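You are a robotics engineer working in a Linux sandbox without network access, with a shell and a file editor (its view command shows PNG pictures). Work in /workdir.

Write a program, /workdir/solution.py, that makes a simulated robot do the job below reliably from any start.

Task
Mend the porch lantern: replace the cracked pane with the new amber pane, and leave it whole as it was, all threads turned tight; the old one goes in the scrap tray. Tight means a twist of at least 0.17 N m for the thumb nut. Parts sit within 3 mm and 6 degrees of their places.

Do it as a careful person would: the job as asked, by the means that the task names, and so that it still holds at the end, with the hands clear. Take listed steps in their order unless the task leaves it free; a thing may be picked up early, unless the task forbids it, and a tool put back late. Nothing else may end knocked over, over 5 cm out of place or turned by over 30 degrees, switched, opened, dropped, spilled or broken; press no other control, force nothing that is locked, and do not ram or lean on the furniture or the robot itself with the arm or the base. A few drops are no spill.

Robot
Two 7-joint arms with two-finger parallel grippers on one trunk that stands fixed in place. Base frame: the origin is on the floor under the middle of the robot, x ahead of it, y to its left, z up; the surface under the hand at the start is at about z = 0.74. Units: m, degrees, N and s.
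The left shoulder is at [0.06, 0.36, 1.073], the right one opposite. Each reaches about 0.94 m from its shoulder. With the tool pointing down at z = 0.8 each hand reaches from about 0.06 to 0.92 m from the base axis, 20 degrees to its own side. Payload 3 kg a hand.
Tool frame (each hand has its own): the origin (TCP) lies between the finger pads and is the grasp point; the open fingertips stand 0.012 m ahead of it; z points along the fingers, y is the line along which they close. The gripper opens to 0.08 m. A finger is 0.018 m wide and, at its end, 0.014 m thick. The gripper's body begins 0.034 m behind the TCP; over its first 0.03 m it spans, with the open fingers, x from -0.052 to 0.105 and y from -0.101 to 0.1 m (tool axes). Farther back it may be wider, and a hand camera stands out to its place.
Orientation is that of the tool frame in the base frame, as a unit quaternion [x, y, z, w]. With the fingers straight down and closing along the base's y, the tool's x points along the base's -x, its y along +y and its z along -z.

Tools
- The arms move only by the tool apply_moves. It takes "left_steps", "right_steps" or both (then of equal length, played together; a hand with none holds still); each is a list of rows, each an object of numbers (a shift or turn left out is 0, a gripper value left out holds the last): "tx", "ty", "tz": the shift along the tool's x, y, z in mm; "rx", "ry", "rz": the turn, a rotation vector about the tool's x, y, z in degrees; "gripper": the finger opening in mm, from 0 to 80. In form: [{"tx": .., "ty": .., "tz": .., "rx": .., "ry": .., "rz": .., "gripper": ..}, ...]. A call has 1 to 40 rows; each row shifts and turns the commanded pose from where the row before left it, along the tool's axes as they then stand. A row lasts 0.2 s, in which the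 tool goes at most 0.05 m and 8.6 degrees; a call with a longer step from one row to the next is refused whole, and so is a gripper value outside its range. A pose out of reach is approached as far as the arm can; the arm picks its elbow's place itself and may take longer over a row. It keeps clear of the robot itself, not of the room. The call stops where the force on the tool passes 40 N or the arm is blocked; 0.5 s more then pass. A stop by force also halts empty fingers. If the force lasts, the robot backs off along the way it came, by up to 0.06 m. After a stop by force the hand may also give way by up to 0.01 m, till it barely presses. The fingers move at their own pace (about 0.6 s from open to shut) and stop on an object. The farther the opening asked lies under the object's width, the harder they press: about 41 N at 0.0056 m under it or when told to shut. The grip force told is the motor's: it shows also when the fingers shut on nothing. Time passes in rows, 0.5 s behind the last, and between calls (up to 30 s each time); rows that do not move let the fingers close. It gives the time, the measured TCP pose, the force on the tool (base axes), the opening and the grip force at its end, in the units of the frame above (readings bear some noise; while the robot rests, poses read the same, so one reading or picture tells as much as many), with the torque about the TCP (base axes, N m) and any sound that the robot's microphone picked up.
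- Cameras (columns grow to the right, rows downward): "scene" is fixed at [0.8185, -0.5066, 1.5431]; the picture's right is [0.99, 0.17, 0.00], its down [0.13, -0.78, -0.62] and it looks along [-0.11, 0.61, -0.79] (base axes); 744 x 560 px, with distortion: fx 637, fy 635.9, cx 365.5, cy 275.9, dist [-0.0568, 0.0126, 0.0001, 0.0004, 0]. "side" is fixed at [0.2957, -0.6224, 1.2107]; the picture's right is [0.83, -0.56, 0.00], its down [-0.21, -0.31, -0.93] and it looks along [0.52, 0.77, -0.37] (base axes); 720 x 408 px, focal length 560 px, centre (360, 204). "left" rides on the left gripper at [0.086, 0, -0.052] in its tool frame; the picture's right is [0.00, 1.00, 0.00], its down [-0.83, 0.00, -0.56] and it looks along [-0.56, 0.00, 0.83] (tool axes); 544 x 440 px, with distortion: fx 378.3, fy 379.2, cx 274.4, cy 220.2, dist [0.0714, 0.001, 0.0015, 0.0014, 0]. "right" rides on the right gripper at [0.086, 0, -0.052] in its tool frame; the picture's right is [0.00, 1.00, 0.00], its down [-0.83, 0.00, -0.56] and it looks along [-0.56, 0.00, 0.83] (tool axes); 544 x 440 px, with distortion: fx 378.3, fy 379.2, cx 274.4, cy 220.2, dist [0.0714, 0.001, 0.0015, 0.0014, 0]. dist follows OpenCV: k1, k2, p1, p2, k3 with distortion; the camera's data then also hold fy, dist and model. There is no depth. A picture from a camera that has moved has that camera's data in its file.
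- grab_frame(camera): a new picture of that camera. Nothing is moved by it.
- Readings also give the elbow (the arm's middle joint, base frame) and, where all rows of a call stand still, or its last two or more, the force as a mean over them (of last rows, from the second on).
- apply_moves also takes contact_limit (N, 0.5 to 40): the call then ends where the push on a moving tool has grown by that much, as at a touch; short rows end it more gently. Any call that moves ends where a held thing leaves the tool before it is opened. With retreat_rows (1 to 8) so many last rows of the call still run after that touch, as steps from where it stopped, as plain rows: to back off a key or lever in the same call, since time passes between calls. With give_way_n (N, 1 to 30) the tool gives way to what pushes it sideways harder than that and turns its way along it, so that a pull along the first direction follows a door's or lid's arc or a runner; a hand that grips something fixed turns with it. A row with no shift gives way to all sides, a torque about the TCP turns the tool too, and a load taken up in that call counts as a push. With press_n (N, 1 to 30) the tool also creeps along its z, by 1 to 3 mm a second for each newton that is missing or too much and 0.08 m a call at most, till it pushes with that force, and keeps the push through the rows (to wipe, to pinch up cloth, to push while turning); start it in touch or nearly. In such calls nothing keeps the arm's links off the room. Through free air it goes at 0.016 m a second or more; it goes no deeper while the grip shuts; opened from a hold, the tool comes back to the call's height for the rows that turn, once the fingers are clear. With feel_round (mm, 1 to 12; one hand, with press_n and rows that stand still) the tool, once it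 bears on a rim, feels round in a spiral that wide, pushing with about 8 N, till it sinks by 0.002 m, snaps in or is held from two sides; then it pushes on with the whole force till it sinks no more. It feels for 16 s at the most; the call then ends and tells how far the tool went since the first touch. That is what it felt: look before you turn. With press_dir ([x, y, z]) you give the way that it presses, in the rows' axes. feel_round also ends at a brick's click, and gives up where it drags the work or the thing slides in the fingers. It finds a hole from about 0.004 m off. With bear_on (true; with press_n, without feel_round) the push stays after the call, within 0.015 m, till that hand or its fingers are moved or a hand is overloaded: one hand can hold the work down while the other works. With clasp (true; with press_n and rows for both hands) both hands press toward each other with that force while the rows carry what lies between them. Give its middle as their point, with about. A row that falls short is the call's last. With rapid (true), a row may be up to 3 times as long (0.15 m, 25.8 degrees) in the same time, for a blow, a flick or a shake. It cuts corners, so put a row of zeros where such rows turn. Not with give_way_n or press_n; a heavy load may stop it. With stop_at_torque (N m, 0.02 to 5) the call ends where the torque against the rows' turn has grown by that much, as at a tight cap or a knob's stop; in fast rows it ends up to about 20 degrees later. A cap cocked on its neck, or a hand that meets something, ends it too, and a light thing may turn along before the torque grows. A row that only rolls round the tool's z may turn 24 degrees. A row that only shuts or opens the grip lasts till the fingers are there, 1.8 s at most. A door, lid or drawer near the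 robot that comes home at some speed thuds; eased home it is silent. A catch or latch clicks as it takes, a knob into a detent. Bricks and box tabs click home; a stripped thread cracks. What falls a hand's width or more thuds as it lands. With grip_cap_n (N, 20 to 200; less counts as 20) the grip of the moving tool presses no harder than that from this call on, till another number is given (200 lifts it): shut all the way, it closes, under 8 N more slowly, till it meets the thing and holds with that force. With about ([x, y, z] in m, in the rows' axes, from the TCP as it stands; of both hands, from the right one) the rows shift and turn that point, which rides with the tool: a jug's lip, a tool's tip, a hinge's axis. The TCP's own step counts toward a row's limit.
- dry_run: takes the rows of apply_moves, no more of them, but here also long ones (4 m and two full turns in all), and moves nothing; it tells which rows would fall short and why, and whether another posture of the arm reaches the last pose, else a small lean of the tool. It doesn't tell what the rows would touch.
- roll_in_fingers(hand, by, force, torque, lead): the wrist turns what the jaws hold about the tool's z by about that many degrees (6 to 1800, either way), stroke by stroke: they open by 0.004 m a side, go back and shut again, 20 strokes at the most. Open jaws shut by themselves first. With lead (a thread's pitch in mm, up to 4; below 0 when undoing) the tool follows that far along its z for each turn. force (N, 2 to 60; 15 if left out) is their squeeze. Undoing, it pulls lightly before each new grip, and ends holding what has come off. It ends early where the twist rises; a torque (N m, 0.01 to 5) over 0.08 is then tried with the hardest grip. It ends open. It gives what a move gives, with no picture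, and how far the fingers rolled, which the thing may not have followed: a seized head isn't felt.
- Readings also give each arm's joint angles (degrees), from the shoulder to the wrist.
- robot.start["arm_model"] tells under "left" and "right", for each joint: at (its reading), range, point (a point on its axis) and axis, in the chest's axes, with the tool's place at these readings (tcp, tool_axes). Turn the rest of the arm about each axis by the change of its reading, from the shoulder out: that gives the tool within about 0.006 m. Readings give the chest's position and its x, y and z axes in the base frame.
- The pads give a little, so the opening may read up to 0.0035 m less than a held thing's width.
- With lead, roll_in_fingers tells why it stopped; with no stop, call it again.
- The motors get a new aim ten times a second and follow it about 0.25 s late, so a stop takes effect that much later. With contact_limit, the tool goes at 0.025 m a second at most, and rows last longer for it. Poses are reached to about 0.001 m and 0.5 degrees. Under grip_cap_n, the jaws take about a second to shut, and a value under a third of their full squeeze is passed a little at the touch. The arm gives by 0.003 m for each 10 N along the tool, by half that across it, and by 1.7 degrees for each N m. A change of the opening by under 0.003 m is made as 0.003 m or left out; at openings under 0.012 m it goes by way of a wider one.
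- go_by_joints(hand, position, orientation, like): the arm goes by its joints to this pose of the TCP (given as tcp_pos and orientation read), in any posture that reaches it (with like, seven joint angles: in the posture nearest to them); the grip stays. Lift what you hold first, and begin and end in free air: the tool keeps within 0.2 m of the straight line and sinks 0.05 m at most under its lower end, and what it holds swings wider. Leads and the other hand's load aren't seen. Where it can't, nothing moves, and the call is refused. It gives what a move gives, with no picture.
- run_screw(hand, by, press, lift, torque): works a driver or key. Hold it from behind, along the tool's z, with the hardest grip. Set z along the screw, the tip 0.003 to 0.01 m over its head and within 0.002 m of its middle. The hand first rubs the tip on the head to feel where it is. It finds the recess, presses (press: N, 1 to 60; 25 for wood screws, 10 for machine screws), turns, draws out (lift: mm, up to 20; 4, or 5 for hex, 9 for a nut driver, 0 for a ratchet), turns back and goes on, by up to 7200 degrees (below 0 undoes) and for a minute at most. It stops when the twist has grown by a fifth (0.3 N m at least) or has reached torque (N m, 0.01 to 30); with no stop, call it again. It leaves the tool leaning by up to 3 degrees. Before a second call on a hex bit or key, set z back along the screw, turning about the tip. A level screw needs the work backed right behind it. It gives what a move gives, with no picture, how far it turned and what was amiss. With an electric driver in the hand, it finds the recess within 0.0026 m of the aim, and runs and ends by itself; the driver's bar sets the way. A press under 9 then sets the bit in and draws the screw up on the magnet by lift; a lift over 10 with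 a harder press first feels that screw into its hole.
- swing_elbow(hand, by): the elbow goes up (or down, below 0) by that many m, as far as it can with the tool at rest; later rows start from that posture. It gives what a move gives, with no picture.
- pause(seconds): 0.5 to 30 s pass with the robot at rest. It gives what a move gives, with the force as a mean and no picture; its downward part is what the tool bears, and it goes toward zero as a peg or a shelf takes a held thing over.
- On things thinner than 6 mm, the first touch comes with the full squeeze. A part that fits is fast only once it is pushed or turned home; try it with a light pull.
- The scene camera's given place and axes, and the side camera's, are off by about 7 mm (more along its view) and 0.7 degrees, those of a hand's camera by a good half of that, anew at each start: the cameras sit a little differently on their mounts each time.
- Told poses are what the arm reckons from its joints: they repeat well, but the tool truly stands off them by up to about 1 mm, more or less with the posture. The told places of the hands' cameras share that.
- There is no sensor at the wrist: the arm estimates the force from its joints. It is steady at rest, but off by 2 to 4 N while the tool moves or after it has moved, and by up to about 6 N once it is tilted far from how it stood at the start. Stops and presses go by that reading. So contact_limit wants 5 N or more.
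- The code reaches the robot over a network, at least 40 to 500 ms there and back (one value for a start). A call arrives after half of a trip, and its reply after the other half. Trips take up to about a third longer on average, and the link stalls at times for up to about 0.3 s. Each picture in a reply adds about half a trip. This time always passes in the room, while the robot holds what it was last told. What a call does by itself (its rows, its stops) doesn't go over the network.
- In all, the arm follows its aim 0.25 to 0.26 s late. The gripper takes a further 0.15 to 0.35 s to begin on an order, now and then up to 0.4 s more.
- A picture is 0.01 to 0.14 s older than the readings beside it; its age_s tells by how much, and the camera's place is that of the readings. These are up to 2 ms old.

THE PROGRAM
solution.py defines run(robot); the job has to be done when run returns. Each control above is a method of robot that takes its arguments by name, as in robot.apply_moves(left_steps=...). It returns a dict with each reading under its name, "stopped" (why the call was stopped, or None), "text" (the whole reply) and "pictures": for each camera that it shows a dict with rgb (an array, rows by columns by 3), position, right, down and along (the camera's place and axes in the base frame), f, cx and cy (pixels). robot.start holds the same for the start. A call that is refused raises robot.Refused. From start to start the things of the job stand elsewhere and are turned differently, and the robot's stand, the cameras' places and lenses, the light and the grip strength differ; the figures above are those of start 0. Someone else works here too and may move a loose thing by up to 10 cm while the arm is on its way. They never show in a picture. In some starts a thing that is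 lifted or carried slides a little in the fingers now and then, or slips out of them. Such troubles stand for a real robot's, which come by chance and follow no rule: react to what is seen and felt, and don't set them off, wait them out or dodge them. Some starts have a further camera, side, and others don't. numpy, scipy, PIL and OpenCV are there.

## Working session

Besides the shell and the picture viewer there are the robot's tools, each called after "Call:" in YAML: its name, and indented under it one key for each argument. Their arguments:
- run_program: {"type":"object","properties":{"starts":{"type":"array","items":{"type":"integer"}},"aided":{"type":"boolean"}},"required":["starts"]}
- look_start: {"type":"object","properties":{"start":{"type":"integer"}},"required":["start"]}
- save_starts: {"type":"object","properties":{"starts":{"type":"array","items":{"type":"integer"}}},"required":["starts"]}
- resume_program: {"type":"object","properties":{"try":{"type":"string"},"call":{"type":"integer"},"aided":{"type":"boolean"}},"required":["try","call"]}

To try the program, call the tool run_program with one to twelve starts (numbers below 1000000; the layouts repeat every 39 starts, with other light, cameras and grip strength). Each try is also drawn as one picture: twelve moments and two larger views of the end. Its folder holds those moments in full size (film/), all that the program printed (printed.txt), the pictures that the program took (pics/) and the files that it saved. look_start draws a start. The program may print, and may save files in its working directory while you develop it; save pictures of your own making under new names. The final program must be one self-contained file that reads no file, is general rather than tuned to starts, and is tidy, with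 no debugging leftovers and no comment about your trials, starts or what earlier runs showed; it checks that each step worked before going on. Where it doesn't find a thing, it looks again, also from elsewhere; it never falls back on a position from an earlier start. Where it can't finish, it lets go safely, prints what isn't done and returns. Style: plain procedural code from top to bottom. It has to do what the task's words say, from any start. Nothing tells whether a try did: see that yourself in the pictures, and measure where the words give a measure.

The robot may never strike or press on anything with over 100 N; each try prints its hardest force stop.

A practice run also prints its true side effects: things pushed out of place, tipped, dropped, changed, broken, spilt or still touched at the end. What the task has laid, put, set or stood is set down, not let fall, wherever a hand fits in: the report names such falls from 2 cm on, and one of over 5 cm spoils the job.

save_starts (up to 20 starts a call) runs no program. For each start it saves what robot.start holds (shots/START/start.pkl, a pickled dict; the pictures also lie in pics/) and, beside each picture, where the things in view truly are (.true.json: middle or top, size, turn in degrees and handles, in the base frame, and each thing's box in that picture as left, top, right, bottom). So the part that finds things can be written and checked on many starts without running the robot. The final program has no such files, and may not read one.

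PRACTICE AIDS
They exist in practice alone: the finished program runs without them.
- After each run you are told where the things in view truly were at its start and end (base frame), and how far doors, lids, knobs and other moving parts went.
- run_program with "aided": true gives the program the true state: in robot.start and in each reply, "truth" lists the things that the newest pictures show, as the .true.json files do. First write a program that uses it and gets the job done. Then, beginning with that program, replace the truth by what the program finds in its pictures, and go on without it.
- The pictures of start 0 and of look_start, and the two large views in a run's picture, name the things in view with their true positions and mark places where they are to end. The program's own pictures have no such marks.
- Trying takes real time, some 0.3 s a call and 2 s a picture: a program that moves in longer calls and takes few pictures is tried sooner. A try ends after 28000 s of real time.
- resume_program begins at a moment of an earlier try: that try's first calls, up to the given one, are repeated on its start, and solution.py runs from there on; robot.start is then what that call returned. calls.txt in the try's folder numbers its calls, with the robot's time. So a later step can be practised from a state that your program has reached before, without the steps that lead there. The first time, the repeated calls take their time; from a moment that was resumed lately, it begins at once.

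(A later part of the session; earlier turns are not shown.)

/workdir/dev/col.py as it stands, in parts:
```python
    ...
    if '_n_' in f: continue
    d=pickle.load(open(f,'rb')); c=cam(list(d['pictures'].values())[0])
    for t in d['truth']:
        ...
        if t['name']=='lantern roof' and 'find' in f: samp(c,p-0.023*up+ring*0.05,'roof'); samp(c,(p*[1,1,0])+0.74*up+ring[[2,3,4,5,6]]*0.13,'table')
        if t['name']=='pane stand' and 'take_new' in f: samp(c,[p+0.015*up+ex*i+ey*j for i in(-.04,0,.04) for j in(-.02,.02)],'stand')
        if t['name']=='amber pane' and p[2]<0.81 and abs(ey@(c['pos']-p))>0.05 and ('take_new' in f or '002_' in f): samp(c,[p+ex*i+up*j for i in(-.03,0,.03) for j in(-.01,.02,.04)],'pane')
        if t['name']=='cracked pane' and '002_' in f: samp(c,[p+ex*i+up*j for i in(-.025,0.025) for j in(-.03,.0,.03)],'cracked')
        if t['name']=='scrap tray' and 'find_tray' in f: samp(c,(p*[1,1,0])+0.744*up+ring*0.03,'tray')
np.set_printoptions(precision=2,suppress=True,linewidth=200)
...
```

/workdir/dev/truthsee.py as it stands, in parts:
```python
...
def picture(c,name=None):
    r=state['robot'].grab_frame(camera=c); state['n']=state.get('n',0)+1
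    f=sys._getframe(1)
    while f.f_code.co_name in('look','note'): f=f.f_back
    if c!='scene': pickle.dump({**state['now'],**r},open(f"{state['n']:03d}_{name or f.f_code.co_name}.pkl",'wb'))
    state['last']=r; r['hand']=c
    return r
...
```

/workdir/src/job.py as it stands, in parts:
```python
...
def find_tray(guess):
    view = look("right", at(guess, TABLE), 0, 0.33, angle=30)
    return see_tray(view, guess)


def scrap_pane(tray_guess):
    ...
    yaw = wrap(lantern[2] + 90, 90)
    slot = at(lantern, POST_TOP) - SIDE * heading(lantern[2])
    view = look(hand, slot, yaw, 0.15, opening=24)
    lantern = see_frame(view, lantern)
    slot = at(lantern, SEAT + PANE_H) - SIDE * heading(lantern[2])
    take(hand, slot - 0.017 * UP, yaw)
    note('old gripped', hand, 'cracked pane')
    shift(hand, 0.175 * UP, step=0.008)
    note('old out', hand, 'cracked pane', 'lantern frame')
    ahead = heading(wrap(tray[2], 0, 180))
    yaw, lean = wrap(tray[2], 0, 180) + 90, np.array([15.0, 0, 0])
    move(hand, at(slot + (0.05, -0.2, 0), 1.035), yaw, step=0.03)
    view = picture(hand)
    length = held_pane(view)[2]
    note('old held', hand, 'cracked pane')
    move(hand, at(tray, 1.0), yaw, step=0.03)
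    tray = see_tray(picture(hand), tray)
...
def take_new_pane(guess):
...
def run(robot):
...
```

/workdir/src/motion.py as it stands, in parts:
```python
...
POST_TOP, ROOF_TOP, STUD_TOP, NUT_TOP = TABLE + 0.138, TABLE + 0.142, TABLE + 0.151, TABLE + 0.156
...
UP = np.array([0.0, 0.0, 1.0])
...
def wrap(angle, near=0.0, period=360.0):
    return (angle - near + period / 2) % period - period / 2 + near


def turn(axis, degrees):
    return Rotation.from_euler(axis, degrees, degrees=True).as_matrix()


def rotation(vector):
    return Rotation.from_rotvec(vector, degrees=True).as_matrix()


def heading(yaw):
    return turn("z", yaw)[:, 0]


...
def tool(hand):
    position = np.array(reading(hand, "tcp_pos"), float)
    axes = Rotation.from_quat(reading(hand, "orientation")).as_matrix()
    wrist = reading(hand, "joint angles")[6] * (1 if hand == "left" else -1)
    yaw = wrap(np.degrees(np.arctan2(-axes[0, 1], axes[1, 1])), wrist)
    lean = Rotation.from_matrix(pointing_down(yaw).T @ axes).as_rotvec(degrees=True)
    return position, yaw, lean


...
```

View /workdir/v/a.png

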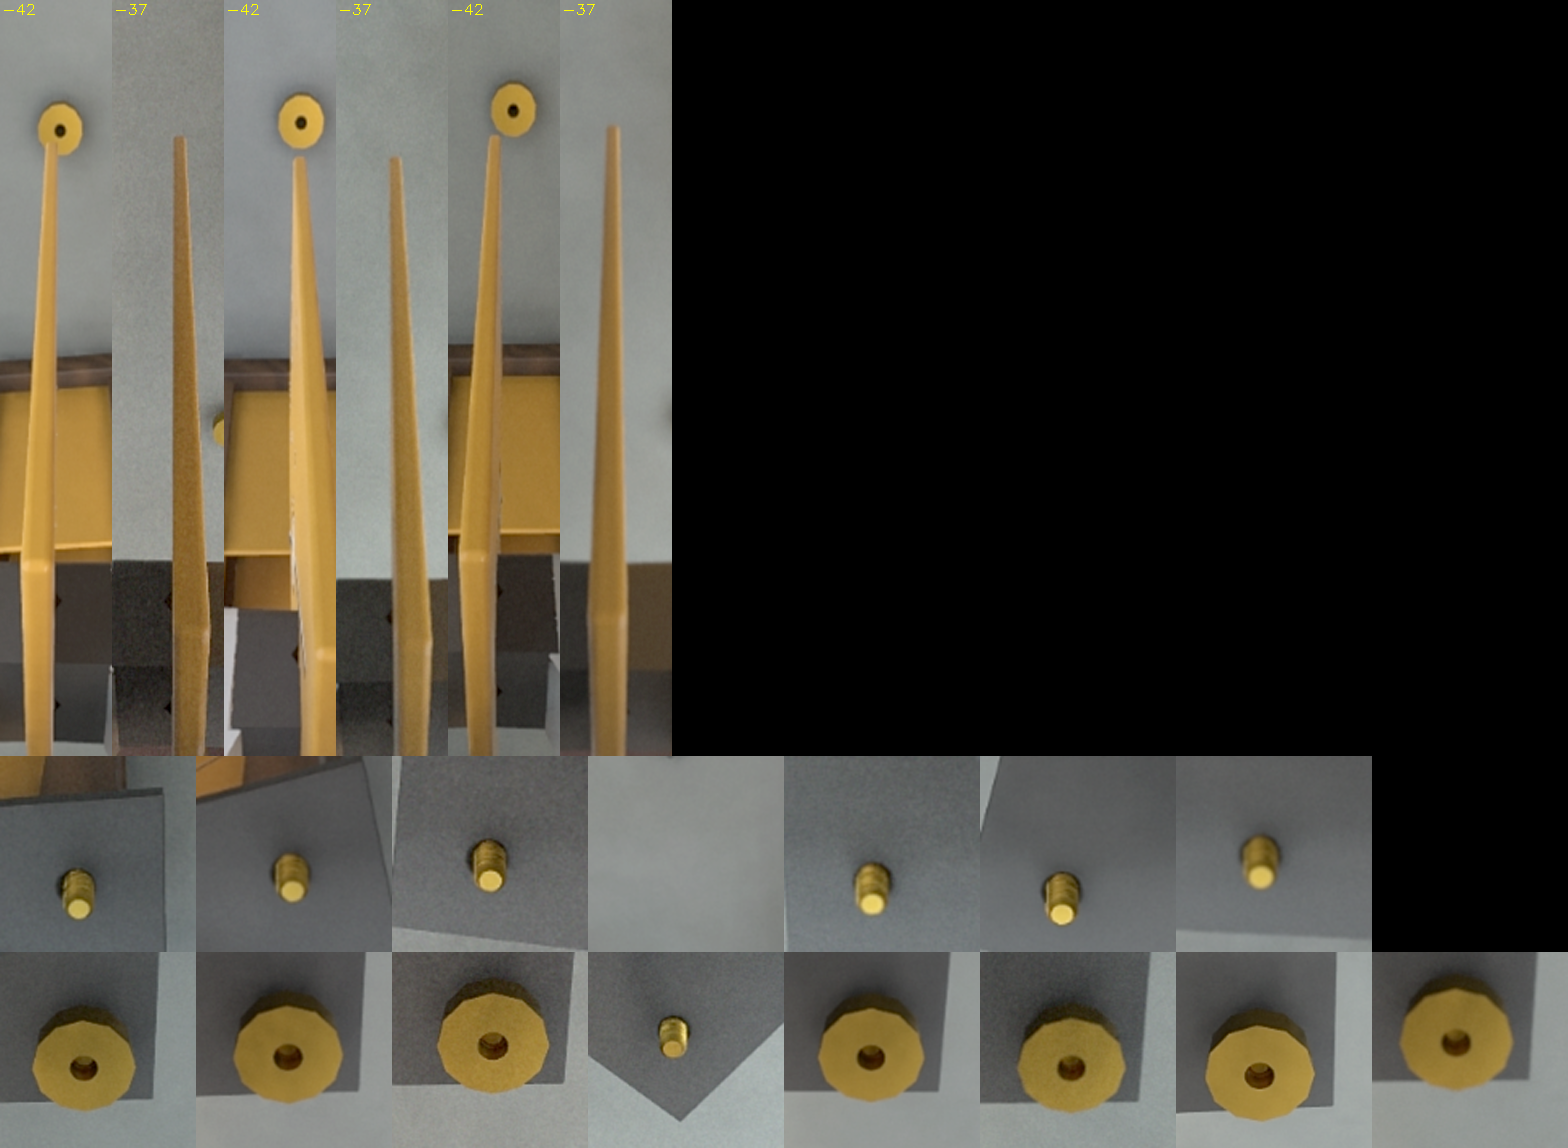

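```bash
cd /workdir && cat > src/vision.py <<'E'


# Cameras

def mounted(view, mount):
    """The view with its camera shifted and turned by the error of its mount."""
    position, axes = view["told"]
    return dict(view, position=position + axes @ mount[:3], axes=axes @ rotation(mount[3:]))


def developed(shot, mount):
    """A hand camera's picture above the fingers, white-balanced and smoothed."""
    rgb = shot["rgb"][:330].astype(np.float32)
    grey = np.ptp(rgb, axis=2) < 0.22 * rgb.max(axis=2)
    cast = rgb[grey].mean(axis=0) if grey.mean() > 0.05 else np.ones(3, np.float32)
    axes = Rotation.from_matrix(np.column_stack([shot["right"], shot["down"], shot["along"]])).as_matrix()
    lens = np.array([[shot["f"], 0, shot["cx"]], [0, shot.get("fy", shot["f"]), shot["cy"]], [0, 0, 1]])
    view = {"rgb": cv2.GaussianBlur(rgb * (cast.mean() / cast), (0, 0), 0.7), "lens": lens,
            "dist": np.array(shot.get("dist", np.zeros(5)), float), "told": (np.array(shot["position"]), axes)}
    return mounted(view, mount)


def project(view, points):
    local = (points - view["position"]) @ view["axes"]
    x, y = np.moveaxis(local[..., :2] / np.maximum(local[..., 2:], 0.001), -1, 0)
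    k1, k2, p1, p2, k3 = view["dist"]
    r2 = np.minimum(x * x + y * y, 2.0)
    swell = 1 + r2 * (k1 + r2 * (k2 + r2 * k3))
    bent = [x * swell + 2 * p1 * x * y + p2 * (r2 + 2 * x * x), y * swell + p1 * (r2 + 2 * y * y) + 2 * p2 * x * y]
    return np.stack(bent, axis=-1) * np.diag(view["lens"])[:2] + view["lens"][:2, 2]


def ray(view, pixel):
    flat = cv2.undistortPoints(np.array([[pixel]], float), view["lens"], view["dist"]).ravel()
    return view["axes"] @ np.append(flat, 1.0)


def on_level(view, pixel, z):
    way = ray(view, pixel)
    return view["position"] + way * (z - view["position"][2]) / way[2]


def sample(view, pixels):
    """Colours at a 2-d array of pixels, NaN outside the picture."""
    return cv2.remap(view["rgb"], pixels.astype(np.float32), None, cv2.INTER_LINEAR, borderValue=(np.nan,) * 3)


def patch(view, middle, first, second, half, cell):
    """The picture as it falls on a rectangle in the room, and that rectangle's points."""
    a, b = (np.arange(-round(size / cell), round(size / cell) + 1) * cell for size in half)
    points = middle + a[:, None, None] * np.asarray(first) + b[None, :, None] * np.asarray(second)
    return sample(view, project(view, points)), points


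def tint(rgb):
    """Warmth (0 for grey, 1 for no blue) and hue (0 for red, 1 for yellow)."""
    red, green, blue = np.moveaxis(np.nan_to_num(rgb), -1, 0)
    return (red - blue) / np.maximum(np.maximum(red, green), 30), (green - blue) / np.maximum(red - blue, 1)


def is_brass(rgb):
    warmth, hue = tint(rgb)
    return (warmth > 0.3) & (hue > 0.65)


def is_amber(rgb):
    warmth, hue = tint(rgb)
    return (warmth > 0.52) & (hue > 0.35) & (hue < 0.7)


# Outlines: rows of a point, the edge's direction, and 1, -1 or 0 for lighter, darker or any colour on its left

def polygon(corners, z, shade, spacing=0.004):
    rows = []
    for start, end in zip(np.array(corners), np.roll(corners, -1, axis=0)):
        length = np.linalg.norm(end - start)
        count = max(round(length / spacing), 1)
        rows += [[*start + (end - start) * (k + 0.5) / count, z, *(end - start) / length, 0, shade] for k in range(count)]
    return np.array(rows)


def box(length, width, z, shade, middle=(0, 0), spacing=0.004):
    corners = np.array([[-1, -1], [1, -1], [1, 1], [-1, 1]]) * (length / 2, width / 2) + middle
    return polygon(corners, z, shade, spacing)


def circle(radius, z, shade, count=24):
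    return np.array([[*radius * heading(a)[:2], z, *heading(a + 90), shade] for a in np.arange(count) * 360 / count])


def placed(outline, pose):
    axes = turn("z", pose[3])
    return np.column_stack([outline[:, :3] @ axes.T + pose[:3], outline[:, 3:6] @ axes.T, outline[:, 6]])


def edges(view, outline, reach):
    """For each outline point: the strongest edge nearby, its normal, whether there is one, and whether it is in view."""
    pixels = project(view, outline[:, :3])
    along = project(view, outline[:, :3] + 0.0005 * outline[:, 3:6]) - pixels
    along /= np.linalg.norm(along, axis=1, keepdims=True) + 1e-9
    across = along[:, ::-1] * (1, -1)
    steps = np.arange(-2 * reach - 2, 2 * reach + 3) / 2
    line = pixels[:, None] + steps[:, None] * across[:, None]
    profile = np.mean([sample(view, line + k * along[:, None]) for k in (-1.5, 0, 1.5)], axis=0)
    shown = np.isfinite(profile).all(axis=(1, 2))
    slope, steps, shade = np.nan_to_num(profile[:, 4:] - profile[:, :-4]), steps[2:-2], outline[:, 6:]
    strength = np.where(shade == 0, np.sqrt((slope ** 2).mean(axis=2)), shade * slope.mean(axis=2))
    before, peak, after = strength[:, :-2], strength[:, 1:-1], strength[:, 2:]
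    merit = np.where((peak >= before) & (peak > after) & (peak > 2.5), np.sqrt(np.abs(peak)), 0)
    best = np.arange(len(outline)), np.argmax(merit * np.exp(-(steps[1:-1] / reach) ** 2), axis=1)
    bend = np.minimum(before[best] - 2 * peak[best] + after[best], -1e-6)
    offset = steps[1:-1][best[1]] + np.clip((before[best] - after[best]) / bend / 4, -0.5, 0.5)
    return pixels + offset[:, None] * across, across, shown & (merit[best] > 0), shown


def misses(view, outline, marks):
    pixels, across, found, _ = marks
    return ((project(view, outline[:, :3]) - pixels) * across).sum(axis=1) * found


def fit(view, outline, pose, slack):
    """The pose (x, y, z, yaw) laid on the picture's edges, and the share of the outline that they bear out."""
    level, scale = pose[2], np.array([0.001, 0.001, 0.001, 1.0])
    for reach in (6, 3, 2):
        marks = edges(view, placed(outline, pose), reach)

        def cost(change):
            trial = pose + change * scale
            miss = misses(view, placed(outline, trial), marks)
            return np.concatenate([miss / np.sqrt(1 + (3 * miss / reach) ** 2), [(trial[2] - level) / slack], 0.03 * change])

        pose = pose + least_squares(cost, np.zeros(4), max_nfev=15).x * scale
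    close = marks[2] & (np.abs(misses(view, placed(outline, pose), marks)) < 1.0)
    return pose, close.sum() / max(marks[3].sum(), 0.6 * len(outline))


def candidates(view, outline, guess, reach, swing, count=4, cell=0.002):
    """The poses within reach and swing of the guess at which the outline best matches the picture's edges."""
    size, rim = int(reach / cell) + 1, int(np.linalg.norm(outline[:, :2], axis=1).max() / cell) + 2
    slopes, fields = {}, {}
    for z in set(outline[:, 2]):
        flat = patch(view, guess[:3] + z * UP, (1, 0, 0), (0, 1, 0), [(size + rim) * cell] * 2, cell / 2)[0]
        flat = cv2.GaussianBlur(flat, (5, 5), 1.0)
        slopes[z] = [np.nan_to_num(slope[::2, ::2]) for slope in np.gradient(flat, axis=(0, 1))]
    yaws = guess[3] + np.arange(-swing, swing + 1, 2.0)
    scores = np.zeros((len(yaws), 2 * size + 1, 2 * size + 1), np.float32)
    for score, yaw in zip(scores, yaws):
        for x, y, z, dx, dy, _, shade in placed(outline[::2], np.array([0, 0, 0, yaw])):
            key = z, round(np.degrees(np.arctan2(dy, dx)) / 15) % 24, shade
            if key not in fields:
                cos, sin, _ = heading(key[1] * 15).astype(np.float32)
                across, along = cos * slopes[z][1] - sin * slopes[z][0], cos * slopes[z][0] + sin * slopes[z][1]
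                along = np.abs(along).mean(axis=2)
                across = np.maximum(shade * across.mean(axis=2), 0) if shade else np.abs(across).mean(axis=2)
                fields[key] = np.maximum(across - along, 0) / (across + along + 1.5)
            row, column = rim + round(x / cell), rim + round(y / cell)
            score += fields[key][row:row + 2 * size + 1, column:column + 2 * size + 1]
    poses = []
    for _ in range(count):
        layer, row, column = np.unravel_index(np.argmax(scores), scores.shape)
        poses.append(np.array([guess[0] + (row - size) * cell, guess[1] + (column - size) * cell, guess[2], yaws[layer]]))
        scores[max(layer - 4, 0):layer + 5, max(row - 2, 0):row + 3, max(column - 2, 0):column + 3] = 0
    return poses


def match(view, outline, guess, reach, swing, slack=0.0002):
    fits = [fit(view, outline, pose, slack) for pose in candidates(view, outline, guess, reach, swing)]
    return max(fits, key=lambda found: found[1])
E
cat > dev/vt.py <<'E'
import sys,glob,pickle,time,numpy as np,cv2
exec(open('src/motion.py').read()); exec(open('src/vision.py').read())
np.set_printoptions(precision=2,suppress=True,linewidth=200)
def load(f,mount=np.zeros(6)):
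    d=pickle.load(open(f,'rb')); h,p=list(d['pictures'].items())[0]
    return developed(p,mount),d,h
def tr(d,name): return [t for t in d['truth'] if t['name']==name and 'centre' in t]
def draw(view,outl,sc=1.0,txt=''):
    im=np.clip(255*(np.clip(view['rgb'],0,255)/255)**0.75,0,255).astype(np.uint8)[:,:,::-1]; im=cv2.resize(im,None,fx=sc,fy=sc,interpolation=cv2.INTER_CUBIC)
    if outl is not None:
        m=edges(view,outl,2); ok=m[2]&(np.abs(misses(view,outl,m))<1)
        for p,o in zip(project(view,outl[:,:3]),ok):
            if np.abs(p).max()<2000: cv2.circle(im,tuple(((p+0.5)*sc*16-8).astype(int)),int(16*max(1,sc/2)),(0,255,0) if o else (0,0,255),-1,cv2.LINE_AA,4)
    cv2.putText(im,txt,(4,14),0,0.45,(0,255,255),1); return im
def sheet(ims,n,out='v/a.png'):
    while len(ims)%n: ims.append(ims[0]*0)
    cv2.imwrite(out,np.vstack([np.hstack(ims[i:i+n]) for i in range(0,len(ims),n)]))
E
cat > /tmp/t1.py <<'E'
exec(open('dev/vt.py').read())
ROOF=np.vstack([box(0.128,0.128,0.004,0),circle(0.033,0.004,0,32)])
rng=np.random.default_rng(0); ims=[]
for f in sorted(glob.glob('runs/015_start[2579]/0[01][249]_*.pkl'))[:24]:
    v,d,h=load(f); t=tr(d,'lantern roof')
    if not t: continue
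    t=t[0]; T=np.array([*t['centre'][:2],t['centre'][2]-0.027,t['yaw']+90])
    g=T+[*rng.uniform(-.08,.08,2),0,rng.uniform(-30,30)]; t0=time.time()
    p,q=match(v,ROOF,g,0.12,45,0.004)
    print(f[9:],np.append((p-T)[:3]*1000,wrap(p[3]-T[3],0,90)),'q%.2f %.2fs'%(q,time.time()-t0))
    ims.append(draw(v,placed(ROOF,p),0.72,'%.2f'%q))
sheet(ims[:16],4)
E
python /tmp/t1.py
```

```text
Traceback (most recent call last):
  File "/tmp/t1.py", line 9, in <module>
    p,q=match(v,ROOF,g,0.12,45,0.004)
        ~~~~~^^^^^^^^^^^^^^^^^^^^^^^^
  File "<string>", line 167, in match
  File "<string>", line 152, in candidates
KeyError: np.float64(0.003999999999999999)
```

View /workdir/v/a.png

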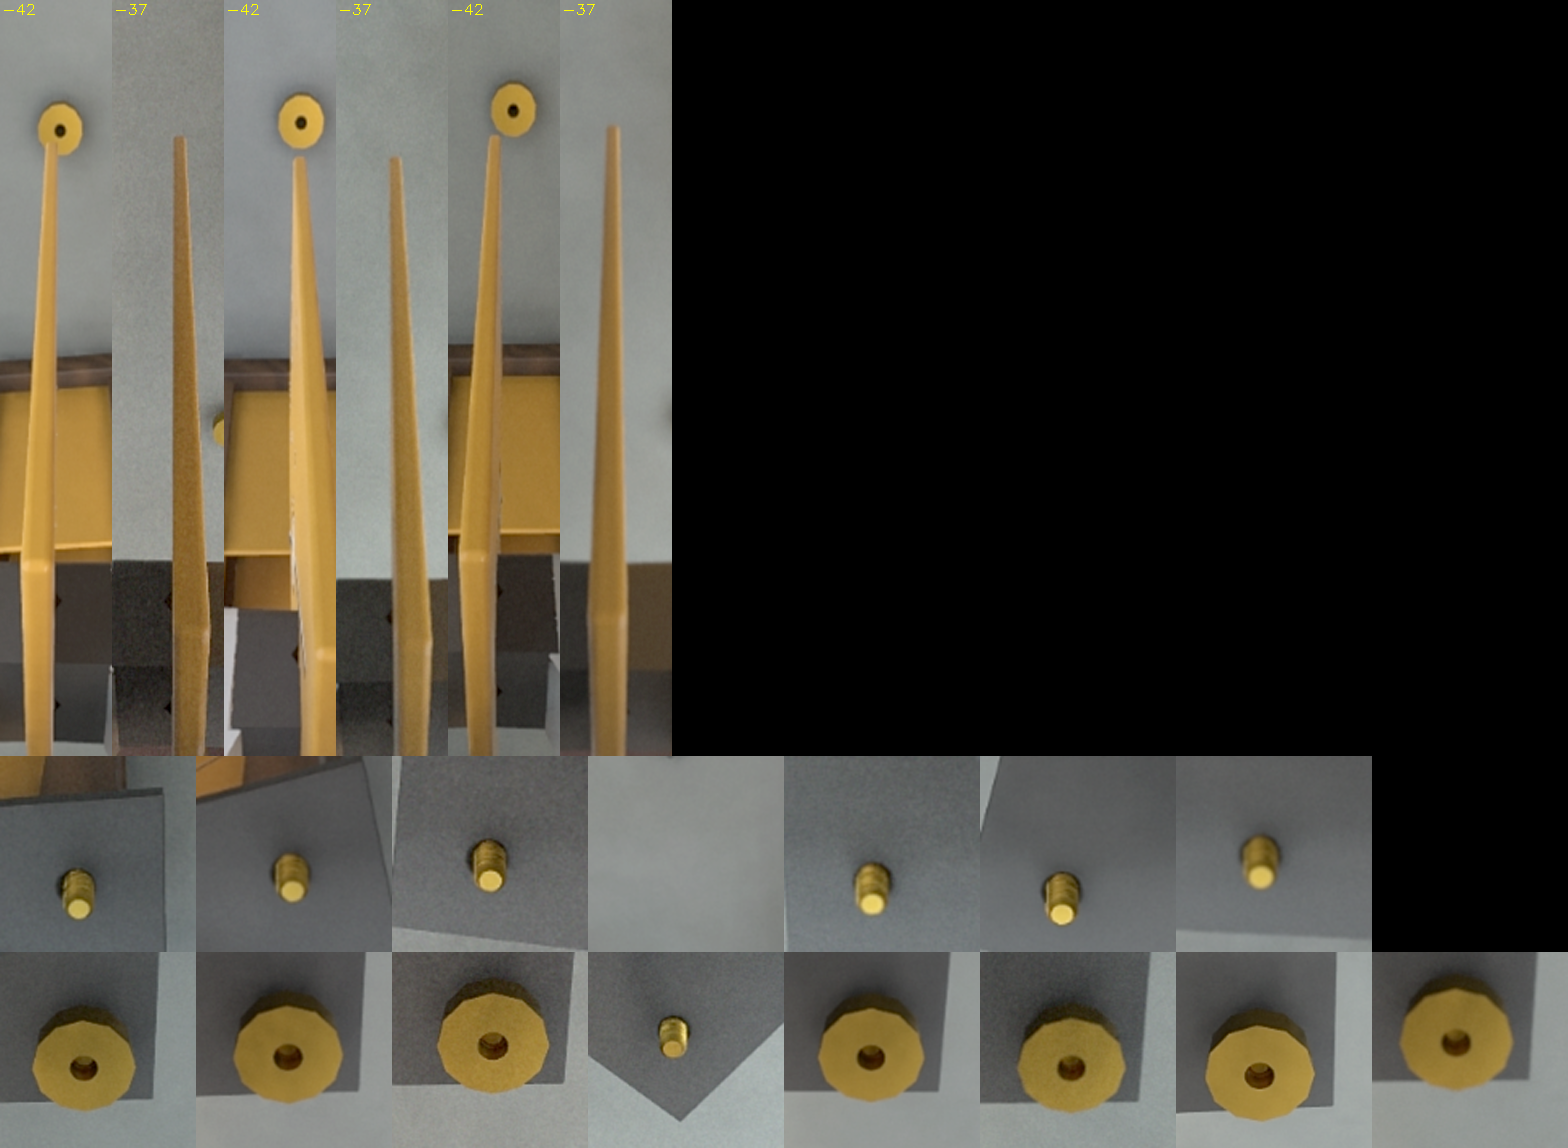

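```bash
cd /workdir && python - <<'E'
s=open('src/vision.py').read()
s=s.replace("for x, y, z, dx, dy, _, shade in placed(outline[::2], np.array([0, 0, 0, yaw])):","for z, (x, y, _, dx, dy, _, shade) in zip(outline[::2, 2], placed(outline[::2], np.array([0, 0, 0, yaw]))):")
open('src/vision.py','w').write(s)
E
python /tmp/t1.py
```

```text
start2/002_mend.pkl [-0.8   3.45 -4.51  0.14] q0.69 0.40s
start2/004_find_lantern.pkl [ 1.02  0.24 -2.2  -0.42] q0.62 0.24s
start2/009_mend.pkl [ 2.01 -0.82 -3.34 -0.24] q0.68 0.21s
start2/012_mend.pkl [ 1.63  1.32 -2.6  -0.39] q0.70 0.22s
start2/014_mend.pkl [ 0.21  4.35 -0.51  0.28] q0.70 0.33s
start5/002_mend.pkl [ 3.64  0.93 -9.22  0.16] q0.74 0.22s
start5/004_find_lantern.pkl [-1.13  2.81 -2.08  0.22] q0.53 0.23s
start5/009_mend.pkl [ 1.7  -2.11 -1.6  -0.44] q0.79 0.19s
start5/012_mend.pkl [ 1.82  0.78 -4.94 -0.43] q0.74 0.21s
start5/014_mend.pkl [-2.1  -0.83 -5.39 -0.03] q0.74 0.22s
start7/002_mend.pkl [-0.52  0.52  4.49  0.07] q0.67 0.23s
start7/004_find_lantern.pkl [ 1.82  0.25 -1.43  0.04] q0.69 0.24s
start7/009_mend.pkl [-5.21 -0.59  3.13  0.17] q0.66 0.20s
start7/012_mend.pkl [ 1.79 -1.86 -0.83  0.58] q0.74 0.25s
start7/014_mend.pkl [-3.49 -2.32 -0.89  0.82] q0.68 0.26s
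start9/002_mend.pkl [-8.2  -0.29  2.72 -0.06] q0.69 0.28s
start9/004_find_lantern.pkl [-4.75 -0.41  0.75 -0.11] q0.68 0.28s
start9/009_mend.pkl [ 2.95 -1.99 -6.71  0.01] q0.78 0.26s
start9/012_mend.pkl [-4.11  0.86  0.74 -0.1 ] q0.68 0.21s
start9/014_mend.pkl [ 3.97  2.59  0.76 -0.08] q0.75 0.20s
```

```bash
cd /workdir && cat >> src/vision.py <<'E'


def solve_mount(views, outline, poses, mount):
    """The mount's error that brings several views of one resting thing into accord."""
    scale = np.array([0.003] * 3 + [0.3] * 3 + [0.001, 0.001, 1.0])
    pose = np.append(np.mean(poses, axis=0)[:2], [POST_TOP, np.mean(poses, axis=0)[3]])
    unknown = np.append(mount, pose[[0, 1, 3]]) / scale
    for reach in (3, 2, 2):
        marks = [edges(view, placed(outline, seen), reach) for view, seen in zip(views, poses)]

        def cost(trial):
            values = trial * scale
            shape = placed(outline, np.insert(values[6:], 2, POST_TOP))
            miss = [misses(mounted(view, values[:6]), shape, mark) for view, mark in zip(views, marks)]
            return np.concatenate([*miss, 0.7 * trial[:6]])

        unknown = least_squares(cost, unknown).x
        unknown = least_squares(cost, unknown, loss="cauchy", f_scale=0.6).x
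        values = unknown * scale
        views, poses = [mounted(view, values[:6]) for view in views], [np.insert(values[6:], 2, POST_TOP)] * len(views)
    return values[:6], poses[0]
E
cat >> dev/vt.py <<'E'
def tpose(t,dz): return np.array([*t['centre'][:2],t['centre'][2]-dz,t['yaw']+90.])
def calib(run,ROOF,verbose=False):
    fs=sorted(glob.glob(run+'/*_mend.pkl'))[3:]; M={}
    for h in('left','right'):
        L=[load(f) for f in fs]; L=[l for l in L if l[2]==h]
        if not L: continue
        T=tpose(tr(L[0][1],'lantern roof')[0],0.027)
        ps=[match(l[0],ROOF,T,0.012,4,0.004)[0] for l in L]
        m,p=solve_mount([l[0] for l in L],ROOF,ps,np.zeros(6)); M[h]=m; M[h+'p']=p
        if verbose:
            e=np.array([fit(mounted(l[0],m),ROOF,p,0.004)[0]-p for l in L])*[1000,1000,1000,1]
            print(run[5:],h[0],m*[1000,1000,1000,1,1,1],'err',(p-T)[[0,1,3]]*[1000,1000,1],'scatter',np.abs(e).max(0))
    return M
def mm_off(v,O,reach=5):
    m=edges(v,O,reach); n=np.cross(O[:,3:6],UP); g=((project(v,O[:,:3]+0.001*n)-project(v,O[:,:3]))*m[1]).sum(1)
    return np.where(m[2],-misses(v,O,m)/g,np.nan)
E
cat > /tmp/t2.py <<'E'
exec(open('dev/vt.py').read())
ROOF=box(0.128,0.128,0.004,0)
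A={};ims=[]
for r in sorted(glob.glob('runs/015_start*')):
    M=calib(r,ROOF,True)
    for f in sorted(glob.glob(r+'/*_mend.pkl'))[3:]:
        v,d,h=load(f); v=mounted(v,M[h]); p=M[h+'p']
        parts={'box':ROOF,'cone':circle(0.033,0.004,0,32),'knob':circle(0.017,0.047,0,24),'nut1':circle(0.0118,0.018,1)+[-.046,.046,0,0,0,0,0],'nut2':circle(0.0118,0.018,1)+[.046,-.046,0,0,0,0,0]}
        for k,o in parts.items():
            O=placed(o,p); off=mm_off(v,O); n=np.cross(O[:,3:6],UP); w=v['position']-O[:,:3]; facing=(n*w).sum(1)/w[:,2]
            A.setdefault(k,[]).append(np.c_[off,facing])
    ims.append(draw(v,placed(np.vstack(list(parts.values())),p),1.4))
for k,a in A.items():
    a=np.vstack(a); print(k)
    for lo in np.arange(-0.9,0.8,0.2):
        s=a[(a[:,1]>=lo)&(a[:,1]<lo+0.2)]
        if len(s)>20: print('  %.1f n%d found %.2f'%(lo+0.1,len(s),np.isfinite(s[:,0]).mean()),np.nanpercentile(s[:,0],[15,50,85]))
sheet(ims[:4],2)
E
python /tmp/t2.py
```

```text
015_start10 l [ 0.24  0.48 -7.62  0.52 -0.15  0.01] err [-0.36 -0.39  0.66] scatter [0.34 0.21 0.1  0.04]
015_start10 r [ 3.3  13.9  -2.77  1.94 -0.01 -0.98] err [ 0.4  -1.12  1.24] scatter [3.08 5.89 7.69 0.4 ]
015_start11 l [-1.43  2.19 -1.04  0.54 -0.02  0.63] err [-0.43 -0.03  0.09] scatter [0.13 0.12 0.18 0.05]
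015_start11 r [-2.59  3.65  6.83  0.12 -0.03 -0.12] err [-0.78 -1.73  0.47] scatter [0.11 0.16 0.31 0.05]
015_start2 l [-1.16  2.92  1.82  0.   -0.6   0.01] err [ 0.74 -0.3  -0.06] scatter [0.2  0.25 0.19 0.08]
015_start2 r [ 1.27  4.07 -2.58  0.66 -0.05 -0.29] err [1.36 0.34 0.01] scatter [0.29 0.13 0.38 0.09]
015_start4 l [-0.24  1.43  5.87  0.59 -0.07 -0.39] err [ 0.36 -0.65  0.28] scatter [0.25 0.13 0.24 0.05]
015_start4 r [ 0.91  3.12 -4.37  0.37  0.27  0.22] err [ 1.56 -0.34  0.25] scatter [0.2  0.12 0.23 0.07]
015_start5 l [-0.82  0.41 -5.69 -0.14  0.01 -0.13] err [-0.59  1.22 -0.14] scatter [0.17 0.21 0.52 0.25]
015_start5 r [2.24 3.19 0.23 0.01 0.06 0.46] err [-0.91  1.24 -0.87] scatter [0.55 0.63 0.46 0.11]
015_start7 l [-2.48  0.55 -2.66  0.61  0.52  0.04] err [-0.91 -0.43  0.8 ] scatter [0.15 0.38 0.13 0.08]
015_start7 r [-3.6  -0.52  2.17  0.61 -0.26 -0.03] err [-0.58 -1.39  0.09] scatter [0.12 0.41 0.22 0.02]
015_start8 l [-0.05 -1.93 -0.27  0.44 -0.01  0.19] err [ 0.39  0.1  -0.24] scatter [0.24 0.16 0.47 0.05]
015_start8 r [-2.01  5.72  2.95 -0.03 -0.33  0.03] err [ 1.46  0.79 -0.38] scatter [0.6  0.2  0.42 0.15]
015_start9 l [0.25 3.45 3.13 0.   0.17 0.  ] err [ 0.34 -0.56  0.02] scatter [0.13 0.14 0.21 0.06]
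015_start9 r [ 2.64  3.81 -5.3  -0.09 -0.12 -0.21] err [ 0.94 -1.31  0.14] scatter [0.06 0.2  0.23 0.02]
box
  -0.8 n1952 found 0.94 [-0.24  0.01  0.31]
  -0.6 n1632 found 0.98 [-0.1   0.08  0.41]
  -0.4 n928 found 0.97 [-0.25 -0.07  0.09]
  -0.2 n96 found 0.99 [-0.36 -0.17  0.01]
  0.0 n1824 found 0.94 [-0.22 -0.08  0.06]
  0.2 n1760 found 0.97 [-0.72  0.06  0.32]
cone
  -0.6 n550 found 0.73 [-1.41  0.61  3.14]
  -0.4 n289 found 0.48 [0.26 3.05 3.17]
  -0.2 n250 found 0.38 [-0.39  2.77  2.91]
  0.0 n274 found 0.48 [-0.95  2.4   2.68]
  0.2 n378 found 0.75 [0.73 2.44 2.55]
  0.4 n294 found 0.93 [1.27 2.31 2.45]
knob
  -0.8 n194 found 0.85 [0.51 0.77 1.01]
  -0.6 n252 found 0.91 [0.37 0.62 0.85]
  -0.4 n140 found 0.89 [0.21 0.37 0.54]
  -0.2 n205 found 0.91 [-0.04  0.18  0.52]
  0.0 n162 found 0.81 [-0.36 -0.2   0.13]
  0.2 n141 found 0.91 [-0.63 -0.41 -0.15]
  0.4 n262 found 0.95 [-0.85 -0.67 -0.47]
  0.6 n180 found 1.00 [-1.02 -0.81 -0.6 ]
nut1
  -0.8 n93 found 0.08 [0.62 0.77 3.02]
  -0.6 n154 found 0.30 [0.01 0.43 0.88]
  -0.4 n179 found 0.77 [0.06 0.56 0.87]
  -0.2 n278 found 0.91 [-0.13  0.37  0.71]
  0.0 n223 found 0.96 [-0.45 -0.14  0.29]
  0.2 n242 found 0.99 [-0.66 -0.31  0.01]
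  0.4 n163 found 0.96 [-0.77 -0.43 -0.17]
  0.6 n125 found 1.00 [-0.71 -0.39 -0.07]
  0.8 n54 found 1.00 [-0.53 -0.32 -0.14]
nut2
  -0.8 n151 found 0.96 [0.28 0.53 0.78]
  -0.6 n152 found 0.95 [0.17 0.4  0.74]
  -0.4 n163 found 0.92 [0.07 0.34 0.69]
  -0.2 n227 found 0.93 [-0.07  0.23  0.66]
  0.0 n196 found 0.90 [-0.38 -0.09  0.19]
  0.2 n184 found 0.93 [-0.65 -0.29  0.01]
  0.4 n158 found 0.97 [-0.61 -0.31 -0.09]
  0.6 n168 found 0.99 [-0.61 -0.34 -0.1 ]
  0.8 n90 found 1.00 [-0.5  -0.31 -0.14]
```

```bash
cd /workdir && cat > /tmp/t3.py <<'E'
exec(open('dev/vt.py').read())
def model(q):
    return [box(2*q[0],2*q[0],q[1],0),circle(q[2],q[3],0,32),circle(q[4],q[5],0,24),circle(q[6],0.018,1)+[-.046,.046,0,0,0,0,0],circle(q[6],0.018,1)+[.046,-.046,0,0,0,0,0]]
q=np.array([0.064,0.004,0.0355,0.005,0.017,0.048,0.0118])
C=[]
for r in sorted(glob.glob('runs/015_start*')):
    L=[load(f) for f in sorted(glob.glob(r+'/*_mend.pkl'))[3:]]
    for h in('left','right'):
        V=[l[0] for l in L if l[2]==h]; T=tpose(tr([l for l in L if l[2]==h][0][1],'lantern roof')[0],0.027)
        O=np.vstack(model(q)); ps=[match(v,O,T,0.012,4,0.004)[0] for v in V]
        m,p=solve_mount(V,O,ps,np.zeros(6)); C.append([r,h,V,T,m,p])
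for it in range(3):
    O=np.vstack(model(q)); JJ=np.zeros((7,7)); Jr=np.zeros(7)
    for c in C:
        r,h,V,T,m,p=c; mk=[edges(mounted(v,m),placed(O,p),2) for v in V]
        def res(x):
            mm=m+x[:6]*([.001]*3+[.1]*3); pp=p+np.insert(x[6:9],2,0)*[.001,.001,0,.1]; qq=q+x[9:]*0.001
            o=O.copy(); o2=np.vstack(model(qq)); S=placed(o2,pp)
            return np.concatenate([misses(mounted(v,mm),S,k) for v,k in zip(V,mk)]+[1.5*mm/([.003]*3+[.3]*3)])
        r0=res(np.zeros(16)); J=np.array([(res(e*0.01)-r0)/0.01 for e in np.eye(16)]).T
        w=1/(1+(r0/0.6)**2); w[-6:]=1; H=J.T@(J*w[:,None]); g=J.T@(w*r0)
        K=np.linalg.solve(H[:9,:9],H[:9,9:]); JJ+=H[9:,9:]-H[9:,:9]@K; Jr+=g[9:]-K.T@g[:9]
    q=q-np.linalg.solve(JJ,Jr)*0.001; print(q*1000)
    O=np.vstack(model(q))
    for c in C: c[4],c[5]=solve_mount([mounted(v,c[4]) for v in c[2]],O,[c[5]]*4,c[4])
for r,h,V,T,m,p in C:
    F=[fit(mounted(v,m),O,p,0.004) for v in V]; e=np.array([f[0]-p for f in F])*[1000,1000,1000,1]
    print(r[9:],h[0],m*[1000,1000,1000,1,1,1],'err',(p-T)[[0,1,3]]*[1000,1000,1],'scatter',np.abs(e).max(0),'q%.2f'%min(f[1] for f in F))
print(np.mean([c[4] for c in C],0)*[1000,1000,1000,1,1,1],np.std([c[4] for c in C],0)*[1000,1000,1000,1,1,1])
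E
python /tmp/t3.py
```

```text
[64.21  3.26 35.84  4.2  16.98 47.37 11.84]
[64.28  3.07 35.9   4.05 16.98 47.24 11.85]
[64.3   3.01 35.92  4.01 16.98 47.2  11.85]
start10 l [ 0.68 -0.86 -7.85  0.31 -0.26  0.08] err [-0.31 -0.4   0.56] scatter [0.29 0.21 0.09 0.08] q0.87
start10 r [  0.23   5.53 -12.59   0.19   0.04   0.15] err [0.47 0.29 0.52] scatter [0.11 0.15 0.18 0.02] q0.79
start11 l [-1.47  1.16 -1.27  0.4   0.01  0.46] err [-0.41 -0.05  0.25] scatter [0.13 0.12 0.15 0.05] q0.83
start11 r [-2.5   2.68  6.64 -0.01 -0.06 -0.09] err [-0.73 -1.73  0.41] scatter [0.11 0.14 0.23 0.04] q0.86
start2 l [-1.16  2.12  1.58 -0.09 -0.61  0.06] err [ 0.75 -0.31 -0.11] scatter [0.17 0.15 0.18 0.07] q0.86
start2 r [ 1.33  2.97 -2.82  0.51 -0.01 -0.6 ] err [1.33 0.38 0.32] scatter [0.16 0.11 0.28 0.06] q0.84
start4 l [-0.54  0.79  5.7   0.53  0.01 -0.42] err [ 0.32 -0.68  0.32] scatter [0.14 0.06 0.13 0.05] q0.88
start4 r [ 1.76  1.53 -4.69  0.1   0.01  0.65] err [ 1.54 -0.35 -0.27] scatter [0.23 0.11 0.25 0.05] q0.88
start5 l [-1.05  0.77 -5.97  0.03  0.07 -0.15] err [-0.49  1.22 -0.11] scatter [0.21 0.85 0.31 0.2 ] q0.87
start5 r [ 78.41  31.28  20.03  -0.33 -26.59  39.87] err [ -1.4    0.58 -48.45] scatter [0.17 0.2  0.32 0.06] q0.83
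start7 l [-3.08 -0.1  -2.83  0.55  0.66 -0.02] err [-0.89 -0.43  0.9 ] scatter [0.11 0.18 0.1  0.03] q0.87
start7 r [-3.95 -1.36  1.95  0.52 -0.18 -0.1 ] err [-0.57 -1.39  0.18] scatter [0.15 0.32 0.19 0.03] q0.85
start8 l [ 0.14 -3.37 -0.45  0.22 -0.06  0.25] err [ 0.4   0.06 -0.31] scatter [0.22 0.1  0.35 0.08] q0.90
start8 r [-2.29  4.69  2.75 -0.17 -0.26  0.05] err [ 1.44  0.8  -0.38] scatter [0.15 0.12 0.31 0.02] q0.84
start9 l [ 0.45  2.84  2.94 -0.04  0.12 -0.01] err [ 0.34 -0.61 -0.  ] scatter [0.12 0.1  0.2  0.08] q0.86
start9 r [ 2.54  2.47 -5.57 -0.29 -0.07 -0.36] err [ 0.94 -1.29  0.31] scatter [0.07 0.16 0.16 0.04] q0.86
[ 4.34  3.32 -0.15  0.15 -1.7   2.49] [19.2   7.53  7.19  0.29  6.43  9.66]
```

```bash
cd /workdir && python - <<'E'
s=open('src/vision.py').read()
a=s.index("def solve_mount")
s=s[:a]+'''def solve_mount(views, outline, poses):
    """The error of the camera's mount that brings several views of the standing lantern into accord."""
    scale = np.array([0.003, 0.003, 0.006, 0.35, 0.35, 0.35, 0.001, 0.001, 1.0])
    values = np.append(np.zeros(6), np.mean(poses, axis=0)[[0, 1, 3]])
    for spread in (20.0, 1.0, 0.6):
        marks = [edges(view, placed(outline, pose), 2) for view, pose in zip(views, poses)]

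        def cost(change):
            trial = values + change * scale
            shape = placed(outline, np.insert(trial[6:], 2, POST_TOP))
            miss = np.concatenate([misses(mounted(view, trial[:6]), shape, mark) for view, mark in zip(views, marks)])
            return np.concatenate([miss / np.sqrt(1 + (miss / spread) ** 2), 1.5 * (trial / scale)[:6]])

        values = values + least_squares(cost, np.zeros(9)).x * scale
        views, poses = [mounted(view, values[:6]) for view in views], [np.insert(values[6:], 2, POST_TOP)] * len(views)
    return values[:6], poses[0]
'''
s=s.replace('''    fits = [fit(view, outline, pose, slack) for pose in candidates(view, outline, guess, reach, swing)]
''','''    """The best fit near the guess; slack is how unsure its height is."""
    levels = np.arange(-int(slack / 0.003), int(slack / 0.003) + 1) * 0.006
    fits = [fit(view, outline, pose, slack) for level in levels
            for pose in candidates(view, outline, guess + (0, 0, level, 0), reach, swing)]
''')
open('src/vision.py','w').write(s)
E
cat > /tmp/t4.py <<'E'
exec(open('dev/vt.py').read())
O=np.vstack([box(.1286,.1286,0.003,0),circle(0.036,0.004,0,32),circle(0.017,0.047,0,24),circle(0.01185,0.018,1)+[-.046,.046,0,0,0,0,0],circle(0.01185,0.018,1)+[.046,-.046,0,0,0,0,0]])
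MM={}
for r in sorted(glob.glob('runs/01[245]_start*')):
    fs=sorted(glob.glob(r+'/*_mend.pkl'))[3:] or sorted(glob.glob(r+'/*calib*.pkl'))
    L=[load(f) for f in fs]
    for h in('left','right'):
        V=[l[0] for l in L if l[2]==h]
        if not V: print(r,h,'none'); continue
        T=tpose(tr([l for l in L if l[2]==h][0][1],'lantern roof')[0],0.027)
        ps=[match(v,O,T,0.015,4,0.006)[0] for v in V]
        m,p=solve_mount(V,O,ps); MM[r,h]=m
        F=[fit(mounted(v,m),O,p,0.004) for v in V]; e=np.array([f[0]-p for f in F])*[1000,1000,1000,1]
        print(r[5:],h[0],m*[1000,1000,1000,1,1,1],'err',(p-T)[[0,1,3]]*[1000,1000,1],'scatter',np.abs(e).max(0),'q%.2f'%min(f[1] for f in F))
pickle.dump(MM,open('dev/mounts.pkl','wb'))
E
python /tmp/t4.py; ls runs/014_start3 | head -30 | tr '\n' ' '
cat >> dev/vt.py <<'E'
MM=pickle.load(open('dev/mounts.pkl','rb'))
def loadc(f):
    v,d,h=load(f); return mounted(v,MM[f.rsplit('/',1)[0],h]),d,h
E
cat > /tmp/t5.py <<'E'
exec(open('dev/vt.py').read())
ims=[]
def loc(v,T,z,half=0.075,cell=0.0003):
    im=patch(v,np.array([T[0],T[1],z]),-heading(T[3]),-heading(T[3]+90),(half,half),cell)[0]
    im=np.clip(255*(np.clip(np.nan_to_num(im),0,255)/255)**0.75,0,255).astype(np.uint8)[:,:,::-1].copy(); n=im.shape[0]
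    for k in np.arange(-0.09,0.091,0.01):
        c=int(round(n//2+k/cell)); 
        for j in np.arange(-0.09,0.091,0.01): cv2.circle(im,(c,int(round(n//2+j/cell))),1,(0,255,0),-1)
    return cv2.resize(im,(520,520))
for s in (2,9):
    r=f'runs/015_start{s}'
    f=sorted(glob.glob(r+'/*scrap_pane.pkl'))[0]; v,d,h=loadc(f); ims.append(loc(v,tpose(tr(d,'lantern frame')[0],0.075),0.8775,0.065,0.00025))
    f=glob.glob(r+'/*find_tray.pkl')[0]; v,d,h=loadc(f); ims.append(loc(v,tpose(tr(d,'scrap tray')[0],0),0.765,0.091,0.00035))
    f=sorted(glob.glob(r+'/*take_new_pane.pkl'))[1]; v,d,h=loadc(f); ims.append(loc(v,tpose(tr(d,'pane stand')[0],0)-[0,0,0,90],0.77,0.065,0.00025))
sheet(ims,3)
E
python /tmp/t5.py
```

```text
runs/012_start1 left none
runs/012_start1 right none
runs/014_start2 left none
runs/014_start2 right none
runs/014_start3 left none
runs/014_start3 right none
runs/014_start6 left none
runs/014_start6 right none
015_start10 l [ 0.28 -1.3  -7.84  0.22 -0.14 -0.08] err [-0.34 -0.38  0.76] scatter [0.35 0.27 0.11 0.09] q0.87
015_start10 r [  0.13   5.07 -12.65   0.09   0.08   0.06] err [0.44 0.31 0.62] scatter [0.13 0.21 0.21 0.02] q0.79
015_start11 l [-1.9   0.74 -1.29  0.3   0.15  0.18] err [-0.41 -0.06  0.59] scatter [0.13 0.13 0.14 0.05] q0.83
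015_start11 r [-2.36  2.35  6.61 -0.08 -0.1  -0.01] err [-0.74 -1.73  0.31] scatter [0.1  0.11 0.25 0.04] q0.86
015_start2 l [-1.96  1.86  1.58 -0.14 -0.38 -0.17] err [ 0.75 -0.31  0.19] scatter [0.17 0.15 0.18 0.07] q0.85
015_start2 r [ 1.95  2.48 -2.85  0.39 -0.2  -0.21] err [ 1.32  0.4  -0.14] scatter [0.2  0.11 0.32 0.05] q0.84
015_start4 l [-0.08  0.37  5.68  0.43 -0.14 -0.12] err [ 0.33 -0.69 -0.02] scatter [0.16 0.05 0.13 0.05] q0.88
015_start4 r [ 0.97  1.21 -4.71  0.04  0.27  0.17] err [ 1.55 -0.33  0.27] scatter [0.26 0.09 0.3  0.04] q0.88
015_start5 l [-0.8   0.58 -5.94 -0.   -0.01 -0.02] err [-0.49  1.21 -0.26] scatter [0.23 0.83 0.26 0.2 ] q0.86
015_start5 r [ 1.47  2.35 -0.08 -0.07  0.28  0.17] err [-0.9   1.22 -0.52] scatter [0.6  0.59 0.48 0.09] q0.82
015_start7 l [-2.02 -0.58 -2.93  0.45  0.36  0.29] err [-0.89 -0.45  0.49] scatter [0.15 0.24 0.14 0.03] q0.87
015_start7 r [-3.82 -1.81  1.93  0.42 -0.21 -0.05] err [-0.58 -1.37  0.12] scatter [0.15 0.31 0.22 0.03] q0.85
015_start8 l [-0.21 -3.66 -0.49  0.15  0.05  0.07] err [ 0.41  0.06 -0.1 ] scatter [0.27 0.1  0.4  0.06] q0.90
015_start8 r [-2.5   4.41  2.71 -0.23 -0.2  -0.04] err [ 1.44  0.8  -0.28] scatter [0.16 0.15 0.3  0.02] q0.83
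015_start9 l [ 0.57  2.58  2.92 -0.1   0.09  0.03] err [ 0.33 -0.62 -0.05] scatter [0.14 0.1  0.2  0.08] q0.86
015_start9 r [ 2.72  2.31 -5.64 -0.32 -0.13 -0.19] err [ 0.93 -1.27  0.11] scatter [0.08 0.2  0.18 0.03] q0.86
001_survey.pkl 002_survey.pkl 003_floor.pkl 004_scene.pkl 005_cal.pkl 006_cal.pkl 007_cal.pkl 008_lantern.pkl 009_carry.pkl 010_carry.pkl 011_cal.pkl 012_cal.pkl 013_cal.pkl 014_cal.pkl 015_cal.pkl 016_cal.pkl 017_cal.pkl 018_cal.pkl 019_nut.pkl 020_nutheld.pkl 021_nutheld.pkl 022_nut.pkl 023_nutheld.pkl 024_nutheld.pkl 025_roof.pkl 026_roofheld.pkl 027_roofheld.pkl 028_tray.pkl 029_open.pkl 030_old.pkl 
```

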